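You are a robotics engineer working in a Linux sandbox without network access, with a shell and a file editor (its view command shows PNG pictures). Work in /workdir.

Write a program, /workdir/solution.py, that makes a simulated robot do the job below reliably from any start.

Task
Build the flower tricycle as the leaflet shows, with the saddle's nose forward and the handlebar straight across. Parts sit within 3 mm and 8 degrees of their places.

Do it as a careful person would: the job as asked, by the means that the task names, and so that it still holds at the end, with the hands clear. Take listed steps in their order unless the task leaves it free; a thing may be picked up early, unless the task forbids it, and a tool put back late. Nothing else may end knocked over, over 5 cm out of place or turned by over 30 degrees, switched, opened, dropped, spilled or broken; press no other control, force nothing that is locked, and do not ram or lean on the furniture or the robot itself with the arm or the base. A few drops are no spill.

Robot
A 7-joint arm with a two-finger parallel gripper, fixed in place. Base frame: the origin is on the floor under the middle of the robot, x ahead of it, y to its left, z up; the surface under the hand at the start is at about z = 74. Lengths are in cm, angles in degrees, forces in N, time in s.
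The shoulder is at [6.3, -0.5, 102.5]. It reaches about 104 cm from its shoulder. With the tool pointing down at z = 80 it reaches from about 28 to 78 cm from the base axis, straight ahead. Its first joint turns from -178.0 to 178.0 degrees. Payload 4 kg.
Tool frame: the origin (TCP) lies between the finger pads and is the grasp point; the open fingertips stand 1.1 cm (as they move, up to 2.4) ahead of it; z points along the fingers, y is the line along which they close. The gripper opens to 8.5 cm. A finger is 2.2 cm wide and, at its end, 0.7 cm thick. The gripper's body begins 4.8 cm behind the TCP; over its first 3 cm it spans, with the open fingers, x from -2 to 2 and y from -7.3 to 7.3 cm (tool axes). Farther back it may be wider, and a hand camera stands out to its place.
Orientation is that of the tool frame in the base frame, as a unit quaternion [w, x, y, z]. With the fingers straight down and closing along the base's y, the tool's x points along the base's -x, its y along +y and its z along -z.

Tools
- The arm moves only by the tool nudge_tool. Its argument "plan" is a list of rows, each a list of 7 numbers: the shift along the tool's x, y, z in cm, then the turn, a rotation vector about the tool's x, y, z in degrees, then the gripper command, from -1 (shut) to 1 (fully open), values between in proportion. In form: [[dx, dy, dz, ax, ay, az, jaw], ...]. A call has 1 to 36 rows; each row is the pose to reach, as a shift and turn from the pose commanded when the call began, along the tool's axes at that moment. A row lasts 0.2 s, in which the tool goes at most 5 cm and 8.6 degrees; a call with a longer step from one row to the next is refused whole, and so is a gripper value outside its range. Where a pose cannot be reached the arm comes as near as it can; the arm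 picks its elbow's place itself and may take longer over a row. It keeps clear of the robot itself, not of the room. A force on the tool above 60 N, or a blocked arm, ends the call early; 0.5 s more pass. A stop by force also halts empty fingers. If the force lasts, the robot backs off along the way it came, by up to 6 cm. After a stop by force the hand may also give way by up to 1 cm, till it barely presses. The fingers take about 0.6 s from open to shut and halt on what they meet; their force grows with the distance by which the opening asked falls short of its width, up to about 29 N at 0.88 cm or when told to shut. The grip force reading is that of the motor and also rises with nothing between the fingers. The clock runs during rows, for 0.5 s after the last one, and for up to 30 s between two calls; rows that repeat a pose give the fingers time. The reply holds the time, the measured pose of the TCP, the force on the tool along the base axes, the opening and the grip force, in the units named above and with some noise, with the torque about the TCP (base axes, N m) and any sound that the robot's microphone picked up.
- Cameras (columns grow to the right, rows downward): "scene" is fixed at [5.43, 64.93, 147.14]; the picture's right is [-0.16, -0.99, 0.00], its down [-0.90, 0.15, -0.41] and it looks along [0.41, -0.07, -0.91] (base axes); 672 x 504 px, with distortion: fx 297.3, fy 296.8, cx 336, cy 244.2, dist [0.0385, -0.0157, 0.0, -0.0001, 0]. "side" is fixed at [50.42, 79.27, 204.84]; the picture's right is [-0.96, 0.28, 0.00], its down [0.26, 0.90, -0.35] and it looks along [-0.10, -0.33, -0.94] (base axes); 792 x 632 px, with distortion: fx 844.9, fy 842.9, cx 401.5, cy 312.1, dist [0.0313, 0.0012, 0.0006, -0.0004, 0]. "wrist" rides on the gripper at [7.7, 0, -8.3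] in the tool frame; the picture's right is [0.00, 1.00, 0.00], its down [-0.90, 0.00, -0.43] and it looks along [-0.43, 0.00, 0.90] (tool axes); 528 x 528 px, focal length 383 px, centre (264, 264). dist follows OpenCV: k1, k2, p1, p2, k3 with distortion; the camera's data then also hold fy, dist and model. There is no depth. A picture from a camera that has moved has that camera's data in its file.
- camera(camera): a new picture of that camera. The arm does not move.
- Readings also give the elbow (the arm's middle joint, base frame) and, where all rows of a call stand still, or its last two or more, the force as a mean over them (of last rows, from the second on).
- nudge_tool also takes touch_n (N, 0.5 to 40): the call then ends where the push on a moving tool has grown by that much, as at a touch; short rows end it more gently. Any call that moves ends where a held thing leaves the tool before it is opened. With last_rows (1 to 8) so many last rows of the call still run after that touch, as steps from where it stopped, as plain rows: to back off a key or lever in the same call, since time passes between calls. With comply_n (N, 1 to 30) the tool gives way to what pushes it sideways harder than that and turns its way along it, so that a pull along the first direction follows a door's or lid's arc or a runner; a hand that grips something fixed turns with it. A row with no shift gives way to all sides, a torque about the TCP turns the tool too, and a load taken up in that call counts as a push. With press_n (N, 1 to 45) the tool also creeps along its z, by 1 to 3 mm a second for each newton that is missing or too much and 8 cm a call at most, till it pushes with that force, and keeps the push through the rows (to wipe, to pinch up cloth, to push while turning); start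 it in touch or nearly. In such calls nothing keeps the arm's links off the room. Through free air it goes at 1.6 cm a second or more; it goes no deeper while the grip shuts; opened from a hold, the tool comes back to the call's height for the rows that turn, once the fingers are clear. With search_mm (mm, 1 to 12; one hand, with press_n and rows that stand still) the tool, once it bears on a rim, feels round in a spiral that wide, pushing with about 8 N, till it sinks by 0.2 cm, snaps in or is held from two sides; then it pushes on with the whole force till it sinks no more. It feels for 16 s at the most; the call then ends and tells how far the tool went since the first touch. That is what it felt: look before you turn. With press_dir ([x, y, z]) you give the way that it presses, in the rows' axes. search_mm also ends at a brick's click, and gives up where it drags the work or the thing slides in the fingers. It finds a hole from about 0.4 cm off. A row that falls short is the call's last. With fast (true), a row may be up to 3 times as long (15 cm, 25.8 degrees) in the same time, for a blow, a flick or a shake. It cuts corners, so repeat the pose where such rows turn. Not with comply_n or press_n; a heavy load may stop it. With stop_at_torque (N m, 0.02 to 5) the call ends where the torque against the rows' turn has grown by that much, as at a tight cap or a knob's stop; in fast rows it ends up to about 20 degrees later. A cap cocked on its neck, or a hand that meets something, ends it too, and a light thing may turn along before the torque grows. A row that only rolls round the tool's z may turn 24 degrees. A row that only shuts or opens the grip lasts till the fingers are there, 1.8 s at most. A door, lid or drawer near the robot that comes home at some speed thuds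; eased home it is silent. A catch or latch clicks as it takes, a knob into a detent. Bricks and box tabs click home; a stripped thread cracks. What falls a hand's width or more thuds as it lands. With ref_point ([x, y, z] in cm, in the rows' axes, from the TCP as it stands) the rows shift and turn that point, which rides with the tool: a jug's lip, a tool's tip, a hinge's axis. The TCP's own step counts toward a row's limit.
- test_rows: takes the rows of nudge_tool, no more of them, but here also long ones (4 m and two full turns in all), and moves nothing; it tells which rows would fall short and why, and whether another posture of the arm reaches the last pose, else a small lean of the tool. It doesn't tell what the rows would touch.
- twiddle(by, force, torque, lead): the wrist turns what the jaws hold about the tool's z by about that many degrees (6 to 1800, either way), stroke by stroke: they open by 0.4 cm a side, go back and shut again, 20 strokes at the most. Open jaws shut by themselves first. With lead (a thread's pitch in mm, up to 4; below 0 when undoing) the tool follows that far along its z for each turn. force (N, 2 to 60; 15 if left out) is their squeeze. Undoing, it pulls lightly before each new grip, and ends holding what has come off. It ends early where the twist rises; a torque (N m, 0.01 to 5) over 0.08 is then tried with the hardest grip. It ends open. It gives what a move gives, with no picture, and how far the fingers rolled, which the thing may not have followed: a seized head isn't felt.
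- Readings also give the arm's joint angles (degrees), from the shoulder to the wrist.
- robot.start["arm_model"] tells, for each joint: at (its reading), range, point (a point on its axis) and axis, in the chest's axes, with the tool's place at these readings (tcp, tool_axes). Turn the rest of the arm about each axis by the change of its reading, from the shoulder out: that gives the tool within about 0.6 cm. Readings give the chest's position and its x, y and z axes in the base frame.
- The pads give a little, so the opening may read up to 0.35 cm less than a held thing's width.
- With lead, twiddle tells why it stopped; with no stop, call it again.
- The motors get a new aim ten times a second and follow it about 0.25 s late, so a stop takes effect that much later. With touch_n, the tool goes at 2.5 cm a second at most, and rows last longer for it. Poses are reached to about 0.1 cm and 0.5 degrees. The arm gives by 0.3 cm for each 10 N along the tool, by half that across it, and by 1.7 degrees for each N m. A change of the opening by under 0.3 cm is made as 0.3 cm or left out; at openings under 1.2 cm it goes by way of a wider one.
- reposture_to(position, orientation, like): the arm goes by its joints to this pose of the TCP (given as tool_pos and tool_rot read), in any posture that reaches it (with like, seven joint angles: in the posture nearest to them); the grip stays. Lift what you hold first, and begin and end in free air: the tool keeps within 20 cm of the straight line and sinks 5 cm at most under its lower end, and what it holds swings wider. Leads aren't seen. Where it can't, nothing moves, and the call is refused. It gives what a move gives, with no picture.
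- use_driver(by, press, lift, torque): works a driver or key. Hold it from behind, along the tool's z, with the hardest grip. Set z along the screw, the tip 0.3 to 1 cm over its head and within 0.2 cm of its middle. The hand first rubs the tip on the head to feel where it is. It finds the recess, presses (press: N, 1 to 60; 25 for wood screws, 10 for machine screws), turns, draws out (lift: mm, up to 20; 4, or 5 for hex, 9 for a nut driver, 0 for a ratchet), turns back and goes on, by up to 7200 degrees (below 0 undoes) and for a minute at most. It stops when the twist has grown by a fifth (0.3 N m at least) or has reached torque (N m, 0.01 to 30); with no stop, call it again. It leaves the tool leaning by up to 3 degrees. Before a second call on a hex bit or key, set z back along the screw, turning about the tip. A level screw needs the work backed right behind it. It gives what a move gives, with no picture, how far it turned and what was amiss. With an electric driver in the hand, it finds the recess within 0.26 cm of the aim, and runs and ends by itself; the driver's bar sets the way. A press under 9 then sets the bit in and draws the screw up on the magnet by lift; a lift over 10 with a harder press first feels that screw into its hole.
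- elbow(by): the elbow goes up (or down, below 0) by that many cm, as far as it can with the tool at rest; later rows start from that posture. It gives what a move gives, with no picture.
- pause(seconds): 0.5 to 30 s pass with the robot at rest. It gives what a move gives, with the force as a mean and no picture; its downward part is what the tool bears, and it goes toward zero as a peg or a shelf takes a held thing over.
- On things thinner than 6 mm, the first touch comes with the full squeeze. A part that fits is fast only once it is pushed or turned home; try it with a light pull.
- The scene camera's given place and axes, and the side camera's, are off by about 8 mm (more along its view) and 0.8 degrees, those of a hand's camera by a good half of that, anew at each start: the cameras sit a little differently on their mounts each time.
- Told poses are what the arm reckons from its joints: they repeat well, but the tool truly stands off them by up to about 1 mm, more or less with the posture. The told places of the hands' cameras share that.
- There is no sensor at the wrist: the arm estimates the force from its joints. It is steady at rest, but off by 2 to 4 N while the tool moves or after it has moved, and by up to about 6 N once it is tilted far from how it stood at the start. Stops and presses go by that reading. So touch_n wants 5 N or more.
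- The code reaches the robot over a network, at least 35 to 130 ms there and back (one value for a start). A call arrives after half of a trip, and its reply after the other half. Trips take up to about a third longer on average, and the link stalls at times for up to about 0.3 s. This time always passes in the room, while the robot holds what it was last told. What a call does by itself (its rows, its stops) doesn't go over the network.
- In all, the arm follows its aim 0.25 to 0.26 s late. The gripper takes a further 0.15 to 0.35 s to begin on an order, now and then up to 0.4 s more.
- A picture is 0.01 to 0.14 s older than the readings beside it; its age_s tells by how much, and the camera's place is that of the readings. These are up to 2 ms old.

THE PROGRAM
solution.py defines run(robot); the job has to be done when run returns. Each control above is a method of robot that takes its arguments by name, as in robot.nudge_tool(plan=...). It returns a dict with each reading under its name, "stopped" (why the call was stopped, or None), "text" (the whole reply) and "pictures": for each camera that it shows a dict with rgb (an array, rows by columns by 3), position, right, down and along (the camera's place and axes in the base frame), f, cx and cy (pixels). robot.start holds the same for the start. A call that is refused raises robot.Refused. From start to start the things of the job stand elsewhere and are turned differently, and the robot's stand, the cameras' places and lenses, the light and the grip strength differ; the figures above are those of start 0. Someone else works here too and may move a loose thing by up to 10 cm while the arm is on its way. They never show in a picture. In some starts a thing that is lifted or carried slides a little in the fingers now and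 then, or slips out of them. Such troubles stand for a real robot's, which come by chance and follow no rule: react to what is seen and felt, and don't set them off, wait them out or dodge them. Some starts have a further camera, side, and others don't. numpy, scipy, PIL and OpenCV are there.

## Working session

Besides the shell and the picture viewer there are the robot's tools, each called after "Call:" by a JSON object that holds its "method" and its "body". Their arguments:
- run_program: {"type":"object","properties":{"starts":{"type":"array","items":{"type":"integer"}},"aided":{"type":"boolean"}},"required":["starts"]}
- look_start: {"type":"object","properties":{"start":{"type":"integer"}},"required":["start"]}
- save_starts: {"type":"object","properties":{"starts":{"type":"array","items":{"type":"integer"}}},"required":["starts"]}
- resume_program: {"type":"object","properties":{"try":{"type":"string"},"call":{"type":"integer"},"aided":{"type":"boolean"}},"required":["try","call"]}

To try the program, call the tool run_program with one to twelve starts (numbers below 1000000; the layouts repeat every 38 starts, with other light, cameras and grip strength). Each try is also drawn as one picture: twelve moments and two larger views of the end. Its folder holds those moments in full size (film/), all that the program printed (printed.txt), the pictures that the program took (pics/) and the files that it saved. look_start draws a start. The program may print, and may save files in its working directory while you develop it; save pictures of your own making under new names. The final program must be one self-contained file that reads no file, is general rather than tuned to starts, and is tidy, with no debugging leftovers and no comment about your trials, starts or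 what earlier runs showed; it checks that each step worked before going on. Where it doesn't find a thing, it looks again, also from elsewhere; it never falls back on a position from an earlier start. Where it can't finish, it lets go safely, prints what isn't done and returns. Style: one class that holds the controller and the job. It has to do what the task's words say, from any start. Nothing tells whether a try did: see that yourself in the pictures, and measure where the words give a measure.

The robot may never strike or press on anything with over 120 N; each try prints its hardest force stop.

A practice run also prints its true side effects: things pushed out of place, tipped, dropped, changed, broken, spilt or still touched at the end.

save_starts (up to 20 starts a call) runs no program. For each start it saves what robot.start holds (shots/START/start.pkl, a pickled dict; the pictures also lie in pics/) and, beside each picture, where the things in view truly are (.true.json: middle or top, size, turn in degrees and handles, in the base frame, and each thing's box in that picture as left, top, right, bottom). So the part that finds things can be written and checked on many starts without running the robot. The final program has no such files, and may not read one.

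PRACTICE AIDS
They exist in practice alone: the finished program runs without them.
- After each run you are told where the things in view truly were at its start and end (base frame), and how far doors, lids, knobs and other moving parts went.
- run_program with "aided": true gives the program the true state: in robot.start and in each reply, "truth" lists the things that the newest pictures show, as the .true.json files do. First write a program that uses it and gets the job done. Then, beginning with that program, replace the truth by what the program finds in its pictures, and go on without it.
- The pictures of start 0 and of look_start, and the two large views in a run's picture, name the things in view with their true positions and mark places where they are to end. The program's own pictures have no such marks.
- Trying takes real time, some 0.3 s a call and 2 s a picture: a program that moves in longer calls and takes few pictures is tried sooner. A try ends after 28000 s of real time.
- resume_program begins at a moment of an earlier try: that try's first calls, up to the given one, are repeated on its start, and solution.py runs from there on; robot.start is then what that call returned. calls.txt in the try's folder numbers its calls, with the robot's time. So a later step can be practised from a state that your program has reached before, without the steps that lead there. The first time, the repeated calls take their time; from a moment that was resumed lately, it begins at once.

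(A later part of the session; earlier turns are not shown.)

```bash
cd /workdir/dev; sed -n 1,420p job.py
```

```text
# ---------------------------------------------------------------- the job

OPEN, LET_GO = 8.5, 0.9  # the widest opening; how much the jaws open to let go
BITE, SOFT_BITE = 1.0, 0.6  # how far under a part's width the jaws are sent; paper and wicker bear less
DETOUR, AWKWARD = 2.0, 11.0  # costs: of taking a part anew; of a plan that calls for a look at other ways
SLACK = 0.11  # how much closer to things the hand may come once it is under way than it was planned to
SHOVES = 5.0, 2.5  # how far a part that can't be gripped may be pushed
HEADROOM = 19.0  # over the table: above the finished tricycle
BY_THE_MAST = 76  # the bearing from which on a raised arm has to bend round the robot's mast
TIPPING = 1.0  # from how high a part is let go where the fingers can't follow it down into a new rest
CARRYING, CANT = 3.5, 21  # how high a held part passes over what is under it; how far a wheel is tilted on its way
STOCK = {'leaflet': 1, 'frame': 1, 'block': 1, 'holder': 1, 'handlebar': 1, 'wheel': 3, 'rack': 1, 'axle': 1, 'rest': 1,
         'rose': 2, 'pin': 2, 'saddle': 1}
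# How far a thing may be from where it is expected: three shifts and three turns.
STILL, RESTING, TUMBLED = (0.1, 0.1, 0.03, 1, 1, 2), (1, 1, 0.05, 0.7, 0.7, 15), (1, 1, 1, 12, 12, 15)
GRIPPED, SLIPPED = (0.06, 0.1, 0.06, 3, 2.5, 3), (0.35, 0.1, 0.35, 3, 10, 3)


class Stuck(Exception):
    """A step can't be done in the way that it was tried."""


class Unavailable(Stuck):
    """A part is nowhere to be seen, or can't be got at."""


class TricycleBuilder:
    """Moves the arm, keeps a model of what is on the table, and builds the tricycle."""

    def __init__(self, robot):
        picture = robot.start['pictures']['wrist']
        self.robot, self.arm, self.kit, self.steps = robot, arm_of(robot.start), make_kit(), make_steps()
        self.parking = make_slot('head tube', None, HEAD, Z, -Z, 2.0)
        self.slots = [*self.steps, self.parking]
        self.note(robot.start)
        self.opening = OPEN
        self.mount = pose(CAMERA_PLACE, self.tool[:3, :3].T @ camera_pose(picture)[:3, :3])
        self.camera_offsets, self.correction = [], np.eye(4)
        self.table, self.table_outline = 74.0, None
        self.table_tone = np.median(table_tones(picture['rgb']), 0)
        self.things, self.held, self.tried, self.spurned, self.doubted = [], None, None, [], []
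        self.stand = np.vstack([circle(60) * radius + Z * z for radius, z in STAND])

    # ------------------------------------------------------------ moving

    def note(self, reply, aim=None):
        """Takes over the readings. The hand scatters a little about the pose commanded, which rows count from."""
        self.tool, self.joints = tool_of(reply), np.array(reply['joint angles'])
        self.width, self.squeeze = reply['width'], reply['grasp_force']
        arrived = aim is not None and not reply['stopped'] and (np.array(gap(aim, self.tool)) < (0.35, 1.5)).all()
        self.aim = between(aim, self.tool, 0.2) if arrived else self.tool
        return reply['stopped']

    def move(self, *stops, pace=3.5, settle=1, **options):
        """Goes through the poses on straight lines, at pace cm a row; tells why it was stopped, if it was."""
        path, last = [], self.aim
        for stop in stops:
            distance, swing = gap(last, stop)
            count = max(1, math.ceil(distance / pace), math.ceil(swing / 7))
            path += [between(last, stop, k / count) for k in range(1, count + 1)]
            last = stop
        path += [last] * settle
        for first in range(0, len(path), 36):
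            steps = [inverse(self.aim) @ T for T in path[first:first + 36]]
            rows = [[*map(float, (*step[:3, 3], *turn_of(step))), 2 * self.opening / OPEN - 1] for step in steps]
            stopped = self.note(self.robot.nudge_tool(plan=rows, **options), None if 'press_n' in options else self.aim @ steps[-1])
            if stopped:
                return stopped
        return None

    def glide(self, *stops, pace=3.5):
        """A move through free air, which has to arrive."""
        stopped = self.move(*stops, pace=pace)
        self.check_held()
        distance, swing = gap(self.tool, stops[-1])
        if distance > 0.6 or swing > 3:
            raise Stuck(f'the hand did not get where it was sent ({stopped})')

    def set_jaws(self, opening):
        self.opening = min(max(opening, 0), OPEN)
        self.move(self.aim, settle=2)

    def clear_view(self):
        """Gets empty fingers out of the camera's way."""
        if not self.held and self.width < OPEN - 0.5:
            self.set_jaws(OPEN)

    def check_held(self):
        if self.held and self.width < self.opening + 0.2:
            part, self.held = self.held, None
            part.pose, part.lost, part.doubtful = self.tool @ part.grip, True, True
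            raise Stuck(f'the {part.kind} left the fingers')

    def load_at(self, tool):
        """Points of what the hand holds."""
        return apply(tool @ self.held.grip, self.held.body.cloud[::3]) if self.held else np.zeros((0, 3))

    def raised(self, tool, hanging=0.0):
        """The pose, lifted till the hand and its load pass over everything but the leaflet."""
        lowest = min(height_of(tool, OPEN - SPARE), height_of(tool, 0.0) - hanging, self.load_at(tool)[:, 2].min(initial=np.inf))
        return self.in_reach(shifted(tool, Z * max(0, self.table + HEADROOM - lowest)))

    def in_reach(self, tool, spare=1.5):
        """The pose, moved on its level as far as the arm needs to hold it."""
        wrist = tool[:3, 3] - self.arm.hand * tool[:3, 2] - self.arm.shoulder
        near, far = np.sqrt(np.maximum(np.square([29, self.arm.upper + self.arm.fore - spare]) - wrist[2] ** 2, 0))
        out = math.hypot(*wrist[:2])
        return shifted(tool, unit(wrist * [1, 1, 0]) * np.clip(np.clip(out, near, far) - out, -7, 7))

    def obstacles(self, *spared):
        clouds = [apply(t.pose, t.body.cloud) for t in self.things
                  if not (t.lost or t is self.held or any(t is other for other in spared))]
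        return np.vstack([self.stand, *clouds])

    def is_clear(self, poses, margin, cloud):
        """Whether the hand and its load keep this far from the table and the cloud at each of the poses."""
        boxes, tree = hand_boxes(*[min(self.width, OPEN)] * 2), cKDTree(cloud)
        for T in poses:
            load = self.load_at(T)
            if (min(apply(T, corners_of(boxes))[:, 2].min(), load[:, 2].min(initial=np.inf)) < self.table + margin
                    or room_for(boxes, T, cloud).min() < margin
                    or tree.query(load, distance_upper_bound=margin + 0.2)[0].min(initial=np.inf) < np.inf):
                return False
        return True

    def lines_clear(self, stops, margin):
        poses = [between(A, B, share) for A, B in zip(stops, stops[1:])
                 for share in np.linspace(0, 1, 2 + int(gap(A, B)[0] / 1.5))]
        return self.is_clear(poses, margin, self.obstacles())

    def swing_clear(self, first, last, cloud):
        """Whether the joints can turn evenly from one posture to the other."""
        shares = np.linspace(0, 1, 3 + int(np.abs(last - first).max() / 5))
        poses = [tool_at(self.arm, first + share * (last - first))[0] for share in shares]
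        places = np.array([T[:3, 3] for T in poses])
        bulge = np.linalg.norm(places - places[0] - shares[:, None] * (places[-1] - places[0]), axis=1).max()
        sag = min(places[0, 2], places[-1, 2]) - places[:, 2].min()
        return bulge < 16 and sag < 3.5 and self.is_clear(poses[1:-1], 1.5, cloud)

    def swing_to(self, target, joints):
        x, y, z, w = Rotation.from_matrix(target[:3, :3]).as_quat().tolist()
        reply = self.robot.reposture_to(position=target[:3, 3].tolist(), orientation=[w, x, y, z], like=joints.tolist())
        stopped = self.note(reply, target)
        self.check_held()
        if gap(self.tool, target)[0] > 1.5:
            raise Stuck(f'the arm stopped on its way ({stopped})')

    def lift_elbow(self):
        """The arm lets its elbow sink while the hand turns; this brings it back up."""
        posture = best_posture(self.arm, [self.aim])
        sunk = tool_at(self.arm, posture[1][0])[1][2] - tool_at(self.arm, self.joints)[1][2] if posture else 0
        if sunk > 3:
            with contextlib.suppress(self.robot.Refused):
                self.note(self.robot.elbow(by=float(sunk)), self.aim)

    def rise(self):
        above = self.raised(self.aim)
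        if above[2, 3] > self.tool[2, 3] + 0.5:
            self.move(above, settle=0)
            self.check_held()

    def travel(self, target, joints=None):
        """Takes the hand by the joints to a pose high over the table, by way of higher postures where needed."""
        if joints is None:
            posture = best_posture(self.arm, [target])
            if posture is None:
                raise Stuck('a pose is out of reach')
            joints = posture[1][0]
        self.rise()
        cloud = self.obstacles()
        for route in range(5):
            now = self.joints
            if gap(self.tool, target)[0] < 0.3 and np.abs(now - joints).max() < 5:
                return
            middle = (now + joints) / 2
            folded = [np.array([bearing(tool_at(self.arm, q)[0][:3, 3] - self.arm.shoulder), 15, 0, 75, q[4] / 2, 75, q[6]])
                      for q in (now, middle, joints)]
            stops = [[], [middle], [middle - [0, 12, 0, 0, 0, 0, 0]], folded[1:2], folded][route]
            if route < 4 and not all(self.swing_clear(a, b, cloud) for a, b in zip([now, *stops], [*stops, joints])):
                continue
            try:
                for stop in stops:
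                    self.swing_to(tool_at(self.arm, stop)[0], stop)
                self.swing_to(target, joints)
                return
            except self.robot.Refused:
                self.lift_elbow()
        raise Stuck('the arm found no way to a pose')

    def canted(self, path):
        """The path with a held wheel tilted between its ends, so that it would topple and not roll away if it fell."""
        axes = [(T @ self.held.grip)[:3, 2] for T in path]
        if self.held.kind != 'wheel' or max(abs(axis[2]) for axis in axes) > 0.25:
            return path
        outward = sum(axis @ unit(T[:3, 3] * [1, 1, 0]) * (math.hypot(*T[:2, 3]) - 48) for axis, T in zip(axes, path))
        tilted = list(path)
        for k in range(1, len(path) - 1):
            cant = (math.copysign(CANT, outward) + angle(axes[k], Z) - 90) * min(3, k, len(path) - 1 - k) / 3
            tilted[k] = self.in_reach(pose(path[k][:3, 3], turn(unit(np.cross(axes[k], Z)) * cant) @ path[k][:3, :3]), 2.5)
        return tilted

    def low_way(self, target, joints):
        """The straight way to a pose, or to over it, no higher than the things under it call for; or None."""
        change, relief = joints - self.joints, relief_of(self.obstacles(), self.table)
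        if joints[5] * self.joints[5] < 0 or abs(change[4]) > 100 or any(thing.lost for thing in self.things):
            return None
        shares = np.linspace(0, 1, 3 + int(max(gap(self.tool, target)[0] / 1.5, np.abs(change).max() / 5)))
        plain = [pose(between(self.tool, target, share)[:3, 3], tool_at(self.arm, self.joints + share * change)[0][:3, :3])
                 for share in shares]
        hand, order = points_in(hand_boxes(self.held.width, self.held.width)), np.arange(len(shares))
        ramps = 1.8 * np.maximum(np.abs(order - order[:, None]) - 1, 0)
        for path in (self.canted(plain), plain):
            clouds = [np.vstack([apply(T, hand) - 2 * Z, self.load_at(T) - CARRYING * Z]) for T in path]
            lifts = np.array([(relief[cells_of(cloud)] - cloud[:, 2]).max() for cloud in clouds])
            lifts[[0, -1]] = np.maximum(lifts[[0, -1]], 0)
            heights = (np.array(path)[:, 2, 3] + lifts - ramps).max(1)
            path = [shifted(T, Z * (height - T[2, 3])) for T, height in zip(path, heights)]
            if max(heights) < self.table + HEADROOM + 14 and all(gap(T, self.in_reach(T, 0.7))[0] < 0.1 for T in path):
                return path
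        return None

    # ------------------------------------------------------------ looking

    def snapshot(self):
        picture = self.robot.camera(camera='wrist')['pictures']['wrist']
        if not self.things:
            self.camera_offsets.append(picture['position'] - apply(self.tool, CAMERA_PLACE))
        return picture, self.width

    def view_from(self, picture, width):
        view = view_of(picture, self.table_tone)
        view.told = shifted(view.camera, -np.mean(self.camera_offsets, 0))
        view.camera, view.tool = view.told @ self.correction, view.told @ inverse(self.mount)
        fingers = finger_shape(min(width, OPEN))
        view.blockers, view.free = [(fingers, view.tool)], cover(view, [(fingers, view.tool)])
        around = [(body, inverse(view.tool) @ T) for body, T in view.blockers + self.others(None)]
        view.in_hand = altered(view, camera=self.mount @ self.correction, blockers=around)
        if self.held:
            view.blockers = view.blockers + [(self.held.body, view.tool @ self.held.grip)]
            view.free = cover(view, view.blockers)
        return view

    def look(self):
        view = self.view_from(*self.snapshot())
        self.tool = view.tool
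        return view

    def look_at(self, point, distance, yaw=0, lean=8, slant=0):
        """Brings the camera over a point, looking outward by lean and toward the hand's side by slant."""
        outward = unit(point * [1, 1, 0])
        sight = unit(outward * math.tan(math.radians(lean)) - turn(Z * yaw) @ outward * math.tan(math.radians(slant)) - Z)
        camera = pose(point - distance * sight, axes_from(sight, turn(Z * (yaw - 90)) @ outward) @ turn(-6 * X))
        self.travel(self.raised(camera @ inverse(self.mount)))

    def sweep(self, radius, lean, shift=0):
        """Takes pictures from high up, turning to both sides till the table ends."""
        first, shots = bearing(self.tool[:3, 3]) + shift, []
        for sense in (1, -1):
            for way in [first + sense * 27 * k for k in range(int(sense < 0), 4) if first + sense * 27 * k < BY_THE_MAST]:
                try:
                    self.look_at(heading(way) * radius + Z * self.table, 56, lean=lean)
                except Stuck:
                    break
                shots.append(self.snapshot())
                if len(table_tones(shots[-1][0]['rgb'][:, ::sense][:, :110])) < 400:
                    break
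        return shots

    def measure_table(self, views):
        points = []
        for view in views:
            mask = cv2.morphologyEx(np.uint8(view.colours['table'] > 200), cv2.MORPH_OPEN, np.ones((21, 21)))
            points += [on_level(view, pixel, self.table)[:2]
                       for contour in cv2.findContours(mask, cv2.RETR_EXTERNAL, cv2.CHAIN_APPROX_SIMPLE)[0]
                       if cv2.contourArea(contour) > 4000 for pixel in cv2.convexHull(contour)[:, 0]]
        self.table_outline = cv2.convexHull(np.float32(points))

    def inside_table(self, point):
        return cv2.pointPolygonTest(self.table_outline, (float(point[0]), float(point[1])), True)

    def others(self, thing):
        return [(t.body, t.pose) for t in self.things if not (t is thing or t is self.held or t.lost)]

    def all_of(self, kind):
        return [thing for thing in self.things if thing.kind == kind]

    @property
    def frame(self):
        return self.all_of('frame')[0]

    def floors_at(self, point):
        """The heights of the level tops that a part near this point may lie on."""
        tops = [(t, height) for kind, height in (('block', BLOCK_TOP), ('frame', BOARD)) for t in self.all_of(kind)]
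        return [self.table] + [self.table + height for t, height in tops
                               if (np.abs(apply(inverse(t.pose), point)[:2]) < t.body.corners[:, :2].max(0)).all()]

    def judge(self, body, T, views, spread, others, reaches=(4, 3, 2)):
        """Fits a pose to the views, and rates it by its edges and colours: from 0 to 1, and by how much it explains."""
        found = fit(body, T, views, spread, reaches, others)
        found.view, (found.share, found.colour) = views[-1], likeness(body, found.pose, views[-1], others)
        found.quality = found.colour * found.agreement * min(1, 0.2 + 1.2 * found.share)
        found.weight = evidence(body, found.pose, views, np.zeros((1, 3)))[0] * (0.3 + found.agreement)
        return found

    def seeds_of(self, thing, view):
        """The pixels at which the view has about enough of the thing's key colours that no known thing accounts for."""
        body, seeds = thing.body, []
        lookalikes = [(altered(b, pieces=[p for p in b.pieces if p.colour != 'walnut']), T) for b, T in self.others(thing)
                      if 'print' in b.keys or set(body.keys) & {p.colour for p in b.pieces}]
        for patch in patches_of(view, body.keys, view.free * cover(view, lookalikes), self.scale_of(view)):
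            far = np.linalg.norm(on_level(view, patch.mean(0), self.table) - view.camera[:3, 3])
            size = len(patch) * (far / view.focal) ** 2 / body.key_area
            seeds += [pixel for count in range(1, STOCK[thing.kind] + 1) if 0.25 + 0.7 * (count - 1) < size / count < 5
                      for pixel in middles_of(patch, count)]
        return seeds

    def scale_of(self, view):
        return view.focal / (view.camera[2, 3] - self.table)

    def search(self, thing, view, more_views=(), fallen=False):
        """The poses in which the view shows something like this thing, best first; more views tell the height.

        A fallen part may lie in none of its usual rests."""
        body, others, found = thing.body, self.others(thing), []
        reach = int(np.clip(body.radius * self.scale_of(view) / 12, 3, 9))
        reaches = reach, (reach + 2) // 2, 2
        for pixel in self.seeds_of(thing, view):
            place = on_level(view, pixel, self.table + 1.5)
            if self.inside_table(place) < (-25 if thing.kind == 'leaflet' else -3):
                continue
            views = [v for v in more_views if v is not view and inside(v, pixels_of(v, place), 0)][-2:] + [view]
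            floors = self.floors_at(place) if body.is_part else [self.table]
            rivals = [(self.judge(body, T, views, RESTING, others, reaches), 1.08 if rest is body.rests[0] else 1)
                      for T, rest in match(body, floors, view, pixel, views, 6 if thing.kind == 'leaflet' else 2)]
            if fallen and len(views) > 1 and all(rival.quality < 0.6 for rival, _ in rivals):
                rivals += [(self.judge(body, T, views, TUMBLED, others, reaches), 0.9)
                           for T in match_tumbled(body, self.table, pixel, views)]
            found += [max(rivals, key=lambda r: r[0].weight * r[1])[0]] if rivals else []
        places = [apply(T, b.middle) for b, T in others if b is body]
        found = [f for f in found if f.quality > 0.22 and (not body.is_part or self.could_lie(thing, f.pose, view))
                 and all(np.linalg.norm(apply(f.pose, body.middle) - p) > 0.6 * body.radius for p in places)]
        return sorted(found, key=self.credit, reverse=True)

    def could_lie(self, part, T, view):
        """Whether a part could be at this pose: borne by the table or a known thing, and no mere mark on a strange one."""
        own = apply(T, part.body.cloud)
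        height = own[:, 2].min() - self.table
        borne = height > -0.8 and (height < 0.8 or self.settled(part.body, T) is not None
                                   or cKDTree(self.obstacles(part)).query(own)[0].min() < 1)
        return borne and self.inside_table(T[:3, 3]) > 0.5 and ground_round(part.body, T, view, self.others(part)) > 0.15

    def credit(self, found):
        """The quality of a find, less where it is beyond the arm's reach or where nothing could be taken before."""
        place = found.pose[:2, 3]
        beyond = np.linalg.norm(place - self.arm.shoulder[:2]) - 90
        return found.quality * np.clip(1 - beyond / 20, 0.4, 1) * 0.5 ** sum(math.dist(place, p) < 6 for p in self.doubted)

    def set_pose(self, thing, T):
        """Notes where a thing is; what is mounted on it goes along."""
        for slot in self.slots if thing.kind == 'frame' else ():
            if slot.part and slot.part is not self.held:
                slot.part.pose = T @ inverse(thing.pose) @ slot.part.pose
        thing.pose, thing.lost = T, False
        self.orient_rest()

    def orient_rest(self):
        """The rest's outline is the same from both ends; the axle that lies on it tells which is which."""
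        rest, axle = self.all_of('rest')[0], self.all_of('axle')[0]
        if not (rest.lost or axle.lost) and gap(rest.pose, axle.pose)[0] < 3.5 and rest.pose[:3, 0] @ axle.pose[:3, 2] < 0:
            rest.pose = rest.pose @ pose(rotation=180 * Z)

    def find_lost(self, views, kinds=STOCK, fallen=False):
        """Looks in the views for each thing whose place isn't known."""
        for kind in kinds:
            lost = [thing for thing in self.all_of(kind) if thing.lost]
            found = [f for view in views if lost for f in self.search(lost[0], view, views, fallen and lost[0].body.is_part)]
            found.sort(key=self.credit, reverse=True)
            for thing in lost:
                if found:
                    thing.found_in = found[0].view
                    self.set_pose(thing, found[0].pose)
                    place = apply(thing.pose, thing.body.middle)
                    found = [f for f in found
                             if np.linalg.norm(apply(f.pose, thing.body.middle) - place) > 0.8 * thing.body.radius]

    def slot_of(self, thing):
        return next((slot for slot in self.slots if slot.part is thing), None)

    def keep_track(self, view, *spared):
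        """Checks that the loose things in view are still in their places, and finds those that were moved."""
        for thing in self.things:
            if thing.lost or thing is self.held or self.slot_of(thing) or any(thing is other for other in spared):
                continue
            others = self.others(thing)
            if likeness(thing.body, thing.pose, view, others)[0] < (0.25 if thing.kind == 'frame' else 0.6):
                continue
            here = self.judge(thing.body, thing.pose, [view], RESTING, others)
            if here.colour * here.agreement < 0.4:
                found = self.search(thing, view)
                if found and found[0].quality > here.quality + 0.1:
                    self.set_pose(thing, nearest_alike(thing.body, found[0].pose, thing.pose))
                elif here.colour < 0.25:
                    thing.lost = True
        self.find_lost([view])

    def glance(self):
        """Tells from the fixed camera whether all loose things are still in their places, and notes those that aren't."""
        picture = undistorted(self.robot.camera(camera='scene')['pictures']['scene'])
        tones, things = table_tones(picture['rgb']), [t for t in self.things if not (t.lost or t is self.held or self.slot_of(t))]
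        if len(tones) > 100:
            shares = bare_shares(view_of(picture, np.median(tones, 0)), [(t.body, t.pose) for t in things])
            for thing, share in zip(things, shares):
                thing.lost = bool(share > (0.14 if thing.kind == 'frame' else 0.25 if thing.body.radius > 8 else 0.8))
        return not any(thing.lost for thing in things)

    def calibrate(self):
        """Measures how the camera truly sits, from the frame seen from three sides and from the fingers."""
        frame, sightings, strips = self.frame, [], []
```

```bash
cd /workdir/dev; sed -n 420,820p job.py
```

```text
        frame, sightings, strips = self.frame, [], []
        for yaw, opening in ((0, 6.0), (-70, 4.5), (70, 3.2), (-35, 4.5), (35, 4.5), (0, 4.5)):
            try:
                self.look_at(apply(frame.pose, frame.body.middle), 33, yaw, lean=-5)
            except Stuck:
                continue
            self.set_jaws(opening)
            view = self.look()
            strips += find_strips(view.in_hand, opening)
            found = self.search(frame, view)
            if not found:
                continue
            seen = fit(frame.body, found[0].pose, [view], (2, 2, 2, 2, 2, 2), (8, 5, 3, 2, 2))
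            if seen.agreement > 0.5:
                self.set_pose(frame, seen.pose)
                sightings.append((view, seen))
            if len(sightings) >= 3 and strips and self.solve_mount(frame, sightings[-3:], strips):
                return
        raise Stuck('the camera could not be checked on the frame')

    def solve_mount(self, frame, sightings, strips):
        """Finds the camera's correction and the frame's pose, and so the table's height, that explain all views."""
        def unpack(x):
            return pose(x[:3], x[3:6]), pose(x[6:9], Z * x[9])

        def misfits(x):
            correction, T = unpack(x)
            rows = [x[:6] / 0.7, [(x[8] - self.table) / 0.3]]
            rows += [(apply(self.mount @ correction, seen) - known) / 0.04 for seen, known in strips]
            for view, seen in sightings:
                off = difference(frame.body, view.camera @ inverse(view.told @ correction) @ T, seen.pose)
                rows.append(np.linalg.solve(np.linalg.cholesky(seen.covariance + np.eye(6) * 0.025 ** 2), off))
            return np.concatenate(rows)

        solved = least_squares(misfits, [0] * 6 + [*frame.pose[:3, 3], bearing(frame.pose[:3, 0])])
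        if solved.cost > 25:
            return False
        self.correction, frame.pose = unpack(solved.x)
        self.table = frame.pose[2, 3]
        return True

    def survey(self):
        """Finds the table and everything on it, and checks the camera."""
        shots = self.sweep(66, 16)
        self.table_tone = np.median(np.concatenate([table_tones(picture['rgb']) for picture, _ in shots]), 0)
        self.things = [SimpleNamespace(kind=kind, body=self.kit[kind], pose=None, lost=True, doubtful=False, found_in=None,
                                       surprises=0) for kind, count in STOCK.items() for _ in range(count)]
        views = [self.view_from(*shot) for shot in shots]
        self.measure_table(views)
        self.find_lost(views, ['leaflet', 'frame'])
        self.recover(['leaflet', 'frame'])
        if self.frame.lost:
            raise Stuck('the frame was not found')
        self.calibrate()
        self.all_of('leaflet')[0].lost = True
        self.find_lost([self.view_from(*shot) for shot in shots])
        self.recover()

    def recover(self, kinds=STOCK):
        """Looks again for what is missing where it was last; and for these kinds, all over the table from other places."""
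        def missing():
            return [thing for thing in self.things if thing.lost and thing.kind in kinds]
        for thing in missing() if self.held else self.things:
            if thing.lost and thing.pose is not None:
                place = thing.pose[:3, 3] * [1, 1, 0]
                with contextlib.suppress(Stuck):
                    self.look_at(place + Z * self.table, 45, lean=max(8, np.linalg.norm(place) - 58))
                    self.clear_view()
                    self.keep_track(self.look())
            if thing.lost and thing.doubtful and thing.kind in kinds:
                self.examine(thing)
        for radius, lean, shift, fallen in ((76, 22, 13, False), (50, 8, -7, True), (66, 16, 0, True)):
            if missing():
                self.rise()
                self.clear_view()
                self.find_lost([self.view_from(*shot) for shot in self.sweep(radius, lean, shift)], kinds, fallen)

    def settled(self, body, T):
        """The pose in the nearest rest, if it is about one."""
        for rest in body.rests:
            for floor in self.floors_at(T[:3, 3]):
                up = T[:3, :3] @ rest.up
                if body.round and abs(rest.up[2]) < 0.99:
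                    up = T[:3, :3] @ [*np.hypot(*rest.up[:2]) * unit(T[2, :2]), rest.up[2]]
                level = turned(body, T, unit(np.cross(up, Z)) * angle(up, Z))
                drop = level[2, 3] - floor - rest.pose[2, 3]
                if angle(up, Z) < 6 and abs(drop) < 0.3:
                    return shifted(level, -drop * Z)
        return None

    def in_the_open(self, part):
        """Whether the part is too far from all other things to lie or lean on them."""
        own = apply(part.pose, part.body.cloud)[:, :2]
        return cKDTree(self.obstacles(part)[:, :2]).query(own[::3])[0].min() > 2

    def dragged(self, frame, unmoved, view):
        """The fit of the frame a little way off, if that explains the view clearly better than the unmoved one."""
        body, others, sideways = frame.body, self.others(frame), frame.pose[:3, 1]
        starts = [shifted(frame.pose, by * sideways) for by in (-0.8, -0.4, 0, 0.4, 0.8)]
        rivals = [fit(body, T, [view], RESTING, (16, 10, 6, 4), others, expected=frame.pose) for T in starts]
        best = self.judge(body, max(rivals, key=lambda f: f.support).pose, [view], RESTING, others, (5, 3, 2, 2))
        return best if best.support > 1.1 * unmoved.support and best.colour > 0.9 * unmoved.colour else None

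    def stays(self, part, found, rival):
        """Whether a part seems not to have moved, and the view in which it was first found speaks against the rival."""
        if not (part.body.is_part and part.found_in and found.colour > 0.7):
            return False
        own, other = (self.judge(part.body, f.pose, [part.found_in], STILL, self.others(part), (2, 2)).quality for f in (found, rival))
        return own > 0.25 and other < 0.75 * own

    def locate(self, thing, views, focus=None):
        """Measures a loose thing in the newest view, helped by the older ones that agree with it."""
        body, others = thing.body, self.others(thing)
        start = self.settled(body, thing.pose)
        found = self.judge(body, thing.pose if start is None else start, views[-1:], RESTING, others, (8, 5, 3, 2, 2))
        if found.share < 0.03:
            return
        if not body.is_part:
            found = self.dragged(thing, found, views[-1]) or found
        if body.is_part or found.colour * found.agreement < 0.4:
            rivals = [f for f in self.search(thing, views[-1], views) if gap(f.pose, thing.pose)[0] < 14]
            rival = max(rivals, key=lambda f: f.quality - gap(f.pose, thing.pose)[0] / 50, default=found)
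            if rival.quality > found.quality + 0.03 and not self.stays(thing, found, rival):
                found = rival
        if found.colour * found.agreement < 0.2 or body.is_part and not self.could_lie(thing, found.pose, views[-1]):
            thing.lost = True
            raise Stuck(f'the {thing.kind} is not where it was')
        start = self.settled(body, found.pose)
        fits = [fit(body, found.pose, views[k:], RESTING, (4, 3, 2, 2), others, focus, start) for k in range(len(views))]
        if body.is_part and len(views) > 1 and not (start is not None and self.in_the_open(thing)):
            free = fit(body, found.pose, views, TUMBLED, (6, 4, 3, 2, 2), others)
            if free.agreement > 1.35 * fits[0].agreement and self.settled(body, free.pose) is None:
                fits[0] = free
        self.set_pose(thing, nearest_alike(body, best_agreeing(body, fits, views[-1], others).pose, thing.pose))

    def locate_mounted(self, slot, views):
        """Measures a part in its slot, in which it can slide and spin; tells whether any view shows it there."""
        part, others = slot.part, self.others(slot.part)
        way, axis = self.frame.pose[:3, :3] @ slot.way, part.pose[:3, 2]
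        spread = np.diag(np.square([0.08] * 3 + [3] * 3))
        spread[:3, :3] += np.outer(way, way) * 0.5 ** 2
        spread[3:, 3:] += np.outer(axis, axis) * 8 ** 2
        seat = self.nearest_seat(slot, part.pose)
        expected = shifted(seat, way * min(0, (part.pose - seat)[:3, 3] @ way))
        fits = [fit(part.body, T, views, spread, (8, 5, 3, 2, 2), others, expected=prior)
                for T, prior in ((seat, seat), (expected, expected), (part.pose, expected))]
        found = max(fits, key=lambda f: f.agreement)
        sights = [likeness(part.body, found.pose, view, others) for view in views]
        if found.agreement < 0.2 or not any(share > 0.1 and colour > 0.25 for share, colour in sights):
            return False
        part.pose, slot.checked = found.pose, True
        return True

    def inspect(self, slots, views=()):
        """Measures the frame and these slots' parts, looking from more sides while one of them isn't seen."""
        views, unseen = list(views), slots
        for yaw in [None] * bool(views) + [-80, 80, 0, 150]:
            if yaw is not None:
                place = apply(self.frame.pose, np.mean([slot.seat[:3, 3] for slot in unseen], 0))
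                try:
                    self.look_at(place, 30, yaw, lean=max(0, np.linalg.norm(place[:2]) - 60), slant=25)
                except Stuck:
                    continue
                views.append(self.look())
            self.locate(self.frame, views)
            if yaw is None or len(views) > 1:
                unseen = [slot for slot in unseen if not self.locate_mounted(slot, views)]
            if not unseen:
                return
        for slot in unseen:
            print(f'The {slot.name} is not in its place')
            slot.part.lost, slot.part.doubtful, slot.part = True, True, None

    def examine(self, part):
        """Looks closely and from three sides for a part that may lie any way, and at what lies round it."""
        views, place = [], apply(part.pose, part.body.middle) * [1, 1, 0] + Z * (self.table + 2)
        part.lost = True
        for yaw in (-80, 0, 80):
            with contextlib.suppress(Stuck):
                self.look_at(place, 30, yaw, lean=max(0, np.linalg.norm(place[:2]) - 60), slant=18)
                self.clear_view()
                views.append(self.look())
                self.keep_track(views[-1])
                if (not part.lost and self.in_the_open(part)
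                        and self.judge(part.body, part.pose, views[-1:], RESTING, self.others(part)).quality > 0.5):
                    break
                part.lost = True
        self.find_lost(views, [part.kind], fallen=True)
        part.doubtful = part.lost

    def sits_right(self, slot, play=0.25):
        """Whether a slot's part was seen in its seat; what slides in on a level may be off by the play."""
        if not (slot.part and slot.checked):
            return False
        seat, way = self.nearest_seat(slot, slot.part.pose), self.frame.pose[:3, :3] @ slot.way
        off, twist = (slot.part.pose - seat)[:3, 3], turn_of(inverse(seat) @ slot.part.pose)
        return (np.linalg.norm(np.cross(off, way)) < 0.27 and abs(off @ way) < (0.5 if slot.upright else play)
                and np.linalg.norm(twist[:2]) < 10 and abs(twist[2]) < 5.5)

    def measure_grip(self, views):
        """Measures how the held part sits in the fingers; it may have slid or turned between the pads."""
        part = self.held
        body, seen = part.body, [view.in_hand for view in views]
        if body.soft:
            body = squeezed(body, part.grip[1, :3], min(1, self.width / part.width))
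        firm = fit(body, part.grip, seen[-1:], GRIPPED, (5, 3, 2, 2), expected=part.first_grip)
        slides, fall = lattice(10, Z, X) * body.radius / 14, np.r_[self.tool[2, :3] * [1, 0, 1], 0, 0, 0]
        slid = shifted(part.grip, slides[evidence(body, part.grip, seen[-1:], slides).argmax()])
        spread = np.diag(np.square(SLIPPED)) + np.outer(fall, fall) * body.radius
        loose = max([fit(body, T, seen[-1:], spread, (8, 5, 3, 2, 2), expected=part.grip)
                     for T in (part.grip, slid, climb(body, slid, seen[-1:], body.radius / 20, 10, (Z, X))[1])],
                    key=lambda f: f.support * f.agreement)
        margin = {'wheel': 1.06, 'saddle': 1.4}.get(part.kind, 1.18)  # a slide hardly shows on a rim; a sheen can feign one
        if loose.support > margin * firm.support + 3 and loose.agreement > firm.agreement:
            part.first_grip, firm = loose.pose, loose
        part.grip = best_agreeing(body, [fit(body, firm.pose, seen[k:], GRIPPED, (3, 2, 2), expected=part.first_grip)
                                         for k in range(len(seen))], seen[-1]).pose

    # ------------------------------------------------------------ planning

    def lookout(self, tool, point, hanging=0.0):
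        """The pose, raised, and turned about the closing axis till the camera has the point well in view."""
        for _ in range(2):
            _, down, along = apply(inverse(self.raised(tool, hanging) @ self.mount), point)
            off = math.degrees(math.atan2(down, along))
            tool = tool @ pose(rotation=Y * (np.clip(off, -15, 12) - off))
        return self.raised(tool, hanging)

    def way_to_grasp(self, tool):
        """The poses on the way to a grasp: high up and to one side, close by, and there."""
        side = -4 if tool[:3, 1] @ tool[:3, 3] > 0 else 4
        return [self.lookout(tool @ pose((0, side, -4)), tool[:3, 3]), tool @ pose((0, 0, -5)), tool]

    def way_to_seat(self, tool, target):
        """The poses on the way to a seat: high up, close by, at its mouth, and home."""
        mouth = shifted(tool, -target.way * (target.stroke + 0.35))
        before = self.in_reach(shifted(mouth, 3 * Z - 2 * target.way), 0.7)
        return [self.lookout(before, tool[:3, 3] - 2 * Z, 4), before, mouth, tool]

    def crowding_at_grasp(self, body, T, grasp, width, cloud, slack=0.0):
        wide, tool = min(width + SPARE, OPEN), T @ grasp
        if (room_for(swept(hand_boxes(wide, wide), -5 * Z), grasp, body.cloud).min() < 0.2
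                or room_for(hand_boxes(width + 0.3, wide), grasp, body.cloud).min() < 0.03):
            return np.inf
        high, near, _ = self.way_to_grasp(tool)
        return crowding(cloud, [(swept(hand_boxes(width, wide), -5 * Z), tool),
                                *[(hand_boxes(width, width), shifted(tool, Z * lift)) for lift in (3, 8, 15)],
                                *[(hand_boxes(wide, OPEN), between(near, high, share)) for share in (0.5, 1)]], slack)

    def crowding_at_seat(self, tool, width, target, cloud, slack):
        cost = crowding(cloud, [(swept(hand_boxes(width, min(width + LET_GO, OPEN)), -5 * Z), tool)], slack)
        if cost == np.inf:
            return cost
        high, before, mouth, _ = self.way_to_seat(tool, target)
        places = [(tool + mouth) / 2, mouth, (mouth + before) / 2, *[between(before, high, k / 3) for k in range(4)]]
        mounted = [(s.part.body, s.part.pose) for s in self.steps if s.part and s is not target.slot]
        sight = SimpleNamespace(camera=mouth @ self.mount, blockers=mounted)
        unseen = not unblocked(sight, target.goals[:1, :3, 3] - 0.35 * target.way, [], 0)[0]
        return max(cost, crowding(cloud, [(hand_boxes(width, width), T) for T in places], slack)) + 2 * unseen

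    def posture_cost(self, stops):
        posture = best_posture(self.arm, stops)
        spurned = sum(distance < 4 and swing < 25 for distance, swing in (gap(stops[-1], T) for T in self.spurned))
        return np.inf if posture is None else posture[0] + 5 * spurned

    def plan(self, part, target, limit, lying=None):
        """The cheapest grasp and goal with which the part gets to the target, or None if all cost over the limit.

        With lying, the plan is for the part as it would be at that pose."""
        body, cloud, held = part.body, self.obstacles(part), part is self.held and lying is None
        T = levelled(body, part.pose if lying is None else lying)
        known, best = {}, None

        def once(memory, key, compute, *arguments):
            if key not in memory:
                memory[key] = compute(*arguments)
            return memory[key]

        def picking(grasp, width):
            yield once(known, key_of(grasp[:3, :3]), lambda: self.posture_cost(self.way_to_grasp(T @ grasp)))
            yield self.crowding_at_grasp(body, T, grasp, width, cloud)

        def placing(tool, width):
            yield once(known, (width, key_of(tool)), self.crowding_at_seat, tool, width, target, cloud, SLACK * held)
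            yield once(target.known, key_of(tool[:3, :3]), lambda: self.posture_cost(self.way_to_seat(tool, target)))

        pinches = body.is_part and not target.slot
        beside_wheel = target.slot and target.slot.kind == 'pin'
        for cost, grasp, width in [(0, inverse(part.grip), part.width)] if held else grasps_of(body, T, self.table, pinches):
            if cost > limit:
                break
            tools = target.goals @ grasp
            tilts = target.costs + tilt_cost(tools, width, self.table) * (4 if beside_wheel else 1)
            if target.slot and part.kind == 'rose':
                tilts += blindness(grasp, target.stroke)
            if not held:
                tilts += carrying_cost(T @ grasp, tools)
                cost = add_up(cost, picking(grasp, width), limit - tilts.min())
            for k in tilts.argsort():
                total = add_up(cost + tilts[k], placing(tools[k], width), limit)
                if total < limit:
                    best = SimpleNamespace(cost=total, part=part, lying=T, grasp=grasp, width=width, target=target,
                                           goal=target.goals[k])
                    limit = total - 0.1
        return best

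    def seat_of(self, slot):
        """The target for a slot's part, where the frame now is."""
        parks = slot is self.parking
        goals = self.frame.pose @ slot.seat @ np.array(SPINS if parks else self.kit[slot.kind].alike)
        return SimpleNamespace(slot=slot, goals=goals, costs=DETOUR * parks, way=self.frame.pose[:3, :3] @ slot.way,
                               stroke=slot.stroke, known={})

    def nearest_seat(self, slot, T):
        """Of the poses in which a part sits right in the slot, the one turned least from T."""
        seat = self.frame.pose @ slot.seat
        if slot is self.parking:
            return pose(seat[:3, 3], axes_from(seat[:3, 2], T[:3, 0]))
        return nearest_alike(self.kit[slot.kind], seat, T)

    def routes_to(self, slot):
        """Where a slot's part may go: to its seat, or into the empty head tube, to be taken anew from above."""
        parks = slot.kind in ('pin', 'saddle') and not self.parking.part
        return [self.seat_of(goal) for goal in [self.parking] * parks + [slot]]

    def best_plan(self, parts, targets, limit, lying=None):
        best = None
        for target, part in itertools.product(targets, parts):
            best = self.plan(part, target, best.cost if best else limit, lying) or best
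        return best

    def free_spot(self, part):
        """A place on the bare table, in easy reach, with room round it, and best not beyond the frame."""
        taken, frame = cKDTree(self.obstacles(part)[:, :2]), apply(self.frame.pose, self.frame.body.middle)[:2]
        start = (self.tool if part is self.held else part.pose)[:2, 3]

        def merit(spot):
            passing = np.linalg.norm(np.linspace(start, spot, 12) - frame, axis=1).min()
            room = min(taken.query(spot)[0], 2 * self.inside_table(spot) - 14)
            return (min(room, 6 + room / 3, 10) + 0.15 * min(passing, 14)
                    - 0.15 * abs(np.linalg.norm(spot) - 54) - 0.06 * np.linalg.norm(spot - start))

        spots = [heading(way)[:2] * radius for radius in range(44, 69, 4) for way in range(-90, 180, 4)]
        return np.array([*max(spots, key=merit), self.table])

    def rolling_cost(self, part, T):
        """The cost of how near to other things or to the table's edge a part that lies on its side may roll."""
        course = (T[:3, 3] + np.outer([-7, -3.5, 3.5, 7], np.cross(T[:3, 2], Z)))[:, :2]
        room = min(*cKDTree(self.obstacles(part)[:, :2]).query(course)[0], *[self.inside_table(p) - 4 for p in course])
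        return 0.5 * max(0, 8 - room)

    def aside_of(self, part):
        """The target for putting a part down so that it can be taken better for its slot."""
        slot = next(step for step in self.steps if step.kind == part.kind and not step.part)
        spot, routes, body, goals, costs = self.free_spot(part), self.routes_to(slot), part.body, [], []
        for rest in body.rests:
            for yaw in range(0, 360, 60) if rest.handy else ():
                T = pose(spot, Z * (bearing(spot) + yaw)) @ rest.pose
                onward = self.best_plan([part], routes, AWKWARD, T)
                goals += [T @ same for same in body.alike]
                unchanged = gap(nearest_alike(body, T, part.pose), part.pose)[1] < 45
                cost = 0.6 * onward.cost if onward else (2 + unchanged) * AWKWARD
                costs += [cost + (self.rolling_cost(part, T) if part.kind == 'pin' else 0)] * len(body.alike)
        return SimpleNamespace(slot=None, goals=np.array(goals), costs=DETOUR + np.array(costs), way=-Z, stroke=0.3, known={})

    def loose_parts(self, kind):
        return [part for part in self.all_of(kind) if not part.lost and not any(step.part is part for step in self.steps)]

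    def choose(self, slot):
        """The best plan for a slot's part: straight to its seat, or first to where it can be taken better; or None."""
        def begun(part):
            return part is self.held or not self.held and (part is self.parking.part or part is self.tried)

        best, loose = None, self.loose_parts(slot.kind)
        for parts in list(filter(begun, loose)), [] if self.held else list(itertools.filterfalse(begun, loose)):
            if best is None and not (self.held and self.held.misses > 1):
                best = self.best_plan(parts, self.routes_to(slot), 25.0)
            for part in parts if best is None or best.cost > AWKWARD else ():
                aside = self.aside_of(part)
                best = (self.plan(part, aside, best.cost if best else 50.0) or best
                        or self.plan(part, altered(aside, goals=pose(TIPPING * Z) @ aside.goals), 50.0))
            if best:
                break
        return best

    def plan_shove(self, part):
        """Where the shut fingers come down and where they end, to push a part out of a tight spot; or None."""
        own, cloud, boxes = apply(part.pose, part.body.cloud), self.obstacles(part), swept(hand_boxes(0, 0), -5 * Z)
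        middle, floor = own.mean(0), max(own[:, 2].min(), self.table)
        around, choices, best = cKDTree(cloud[cloud[:, 2] > floor + 0.3]), [], (np.inf, None)
        for way, length in itertools.product(range(0, 360, 15), SHOVES):
            end = middle + length * heading(way)
            gaps = around.query(own[::3] + np.linspace(0.1, 1, 10)[:, None, None] * (end - middle))[0].min(1)
            cost = (3 * (gaps < 0.25).sum() - 2 * min(gaps[-1], 4) - min(around.query(end + 6 * Z)[0], 8) - length
                    + 0.2 * abs(np.linalg.norm(end[:2]) - 54))
            if self.inside_table(end) > min(8, self.inside_table(middle)):
                choices += [(cost + 3 * abs(side) + abs(tilt) / 30, way, length, yaw, tilt, side)
                            for yaw in range(0, 360, 45) for tilt in (0, -30, 30, 50, 65) for side in (0, -0.7, 0.7)]
        for cost, way, length, yaw, tilt, side in sorted(choices):
            if cost > best[0] - 2:
                break
```

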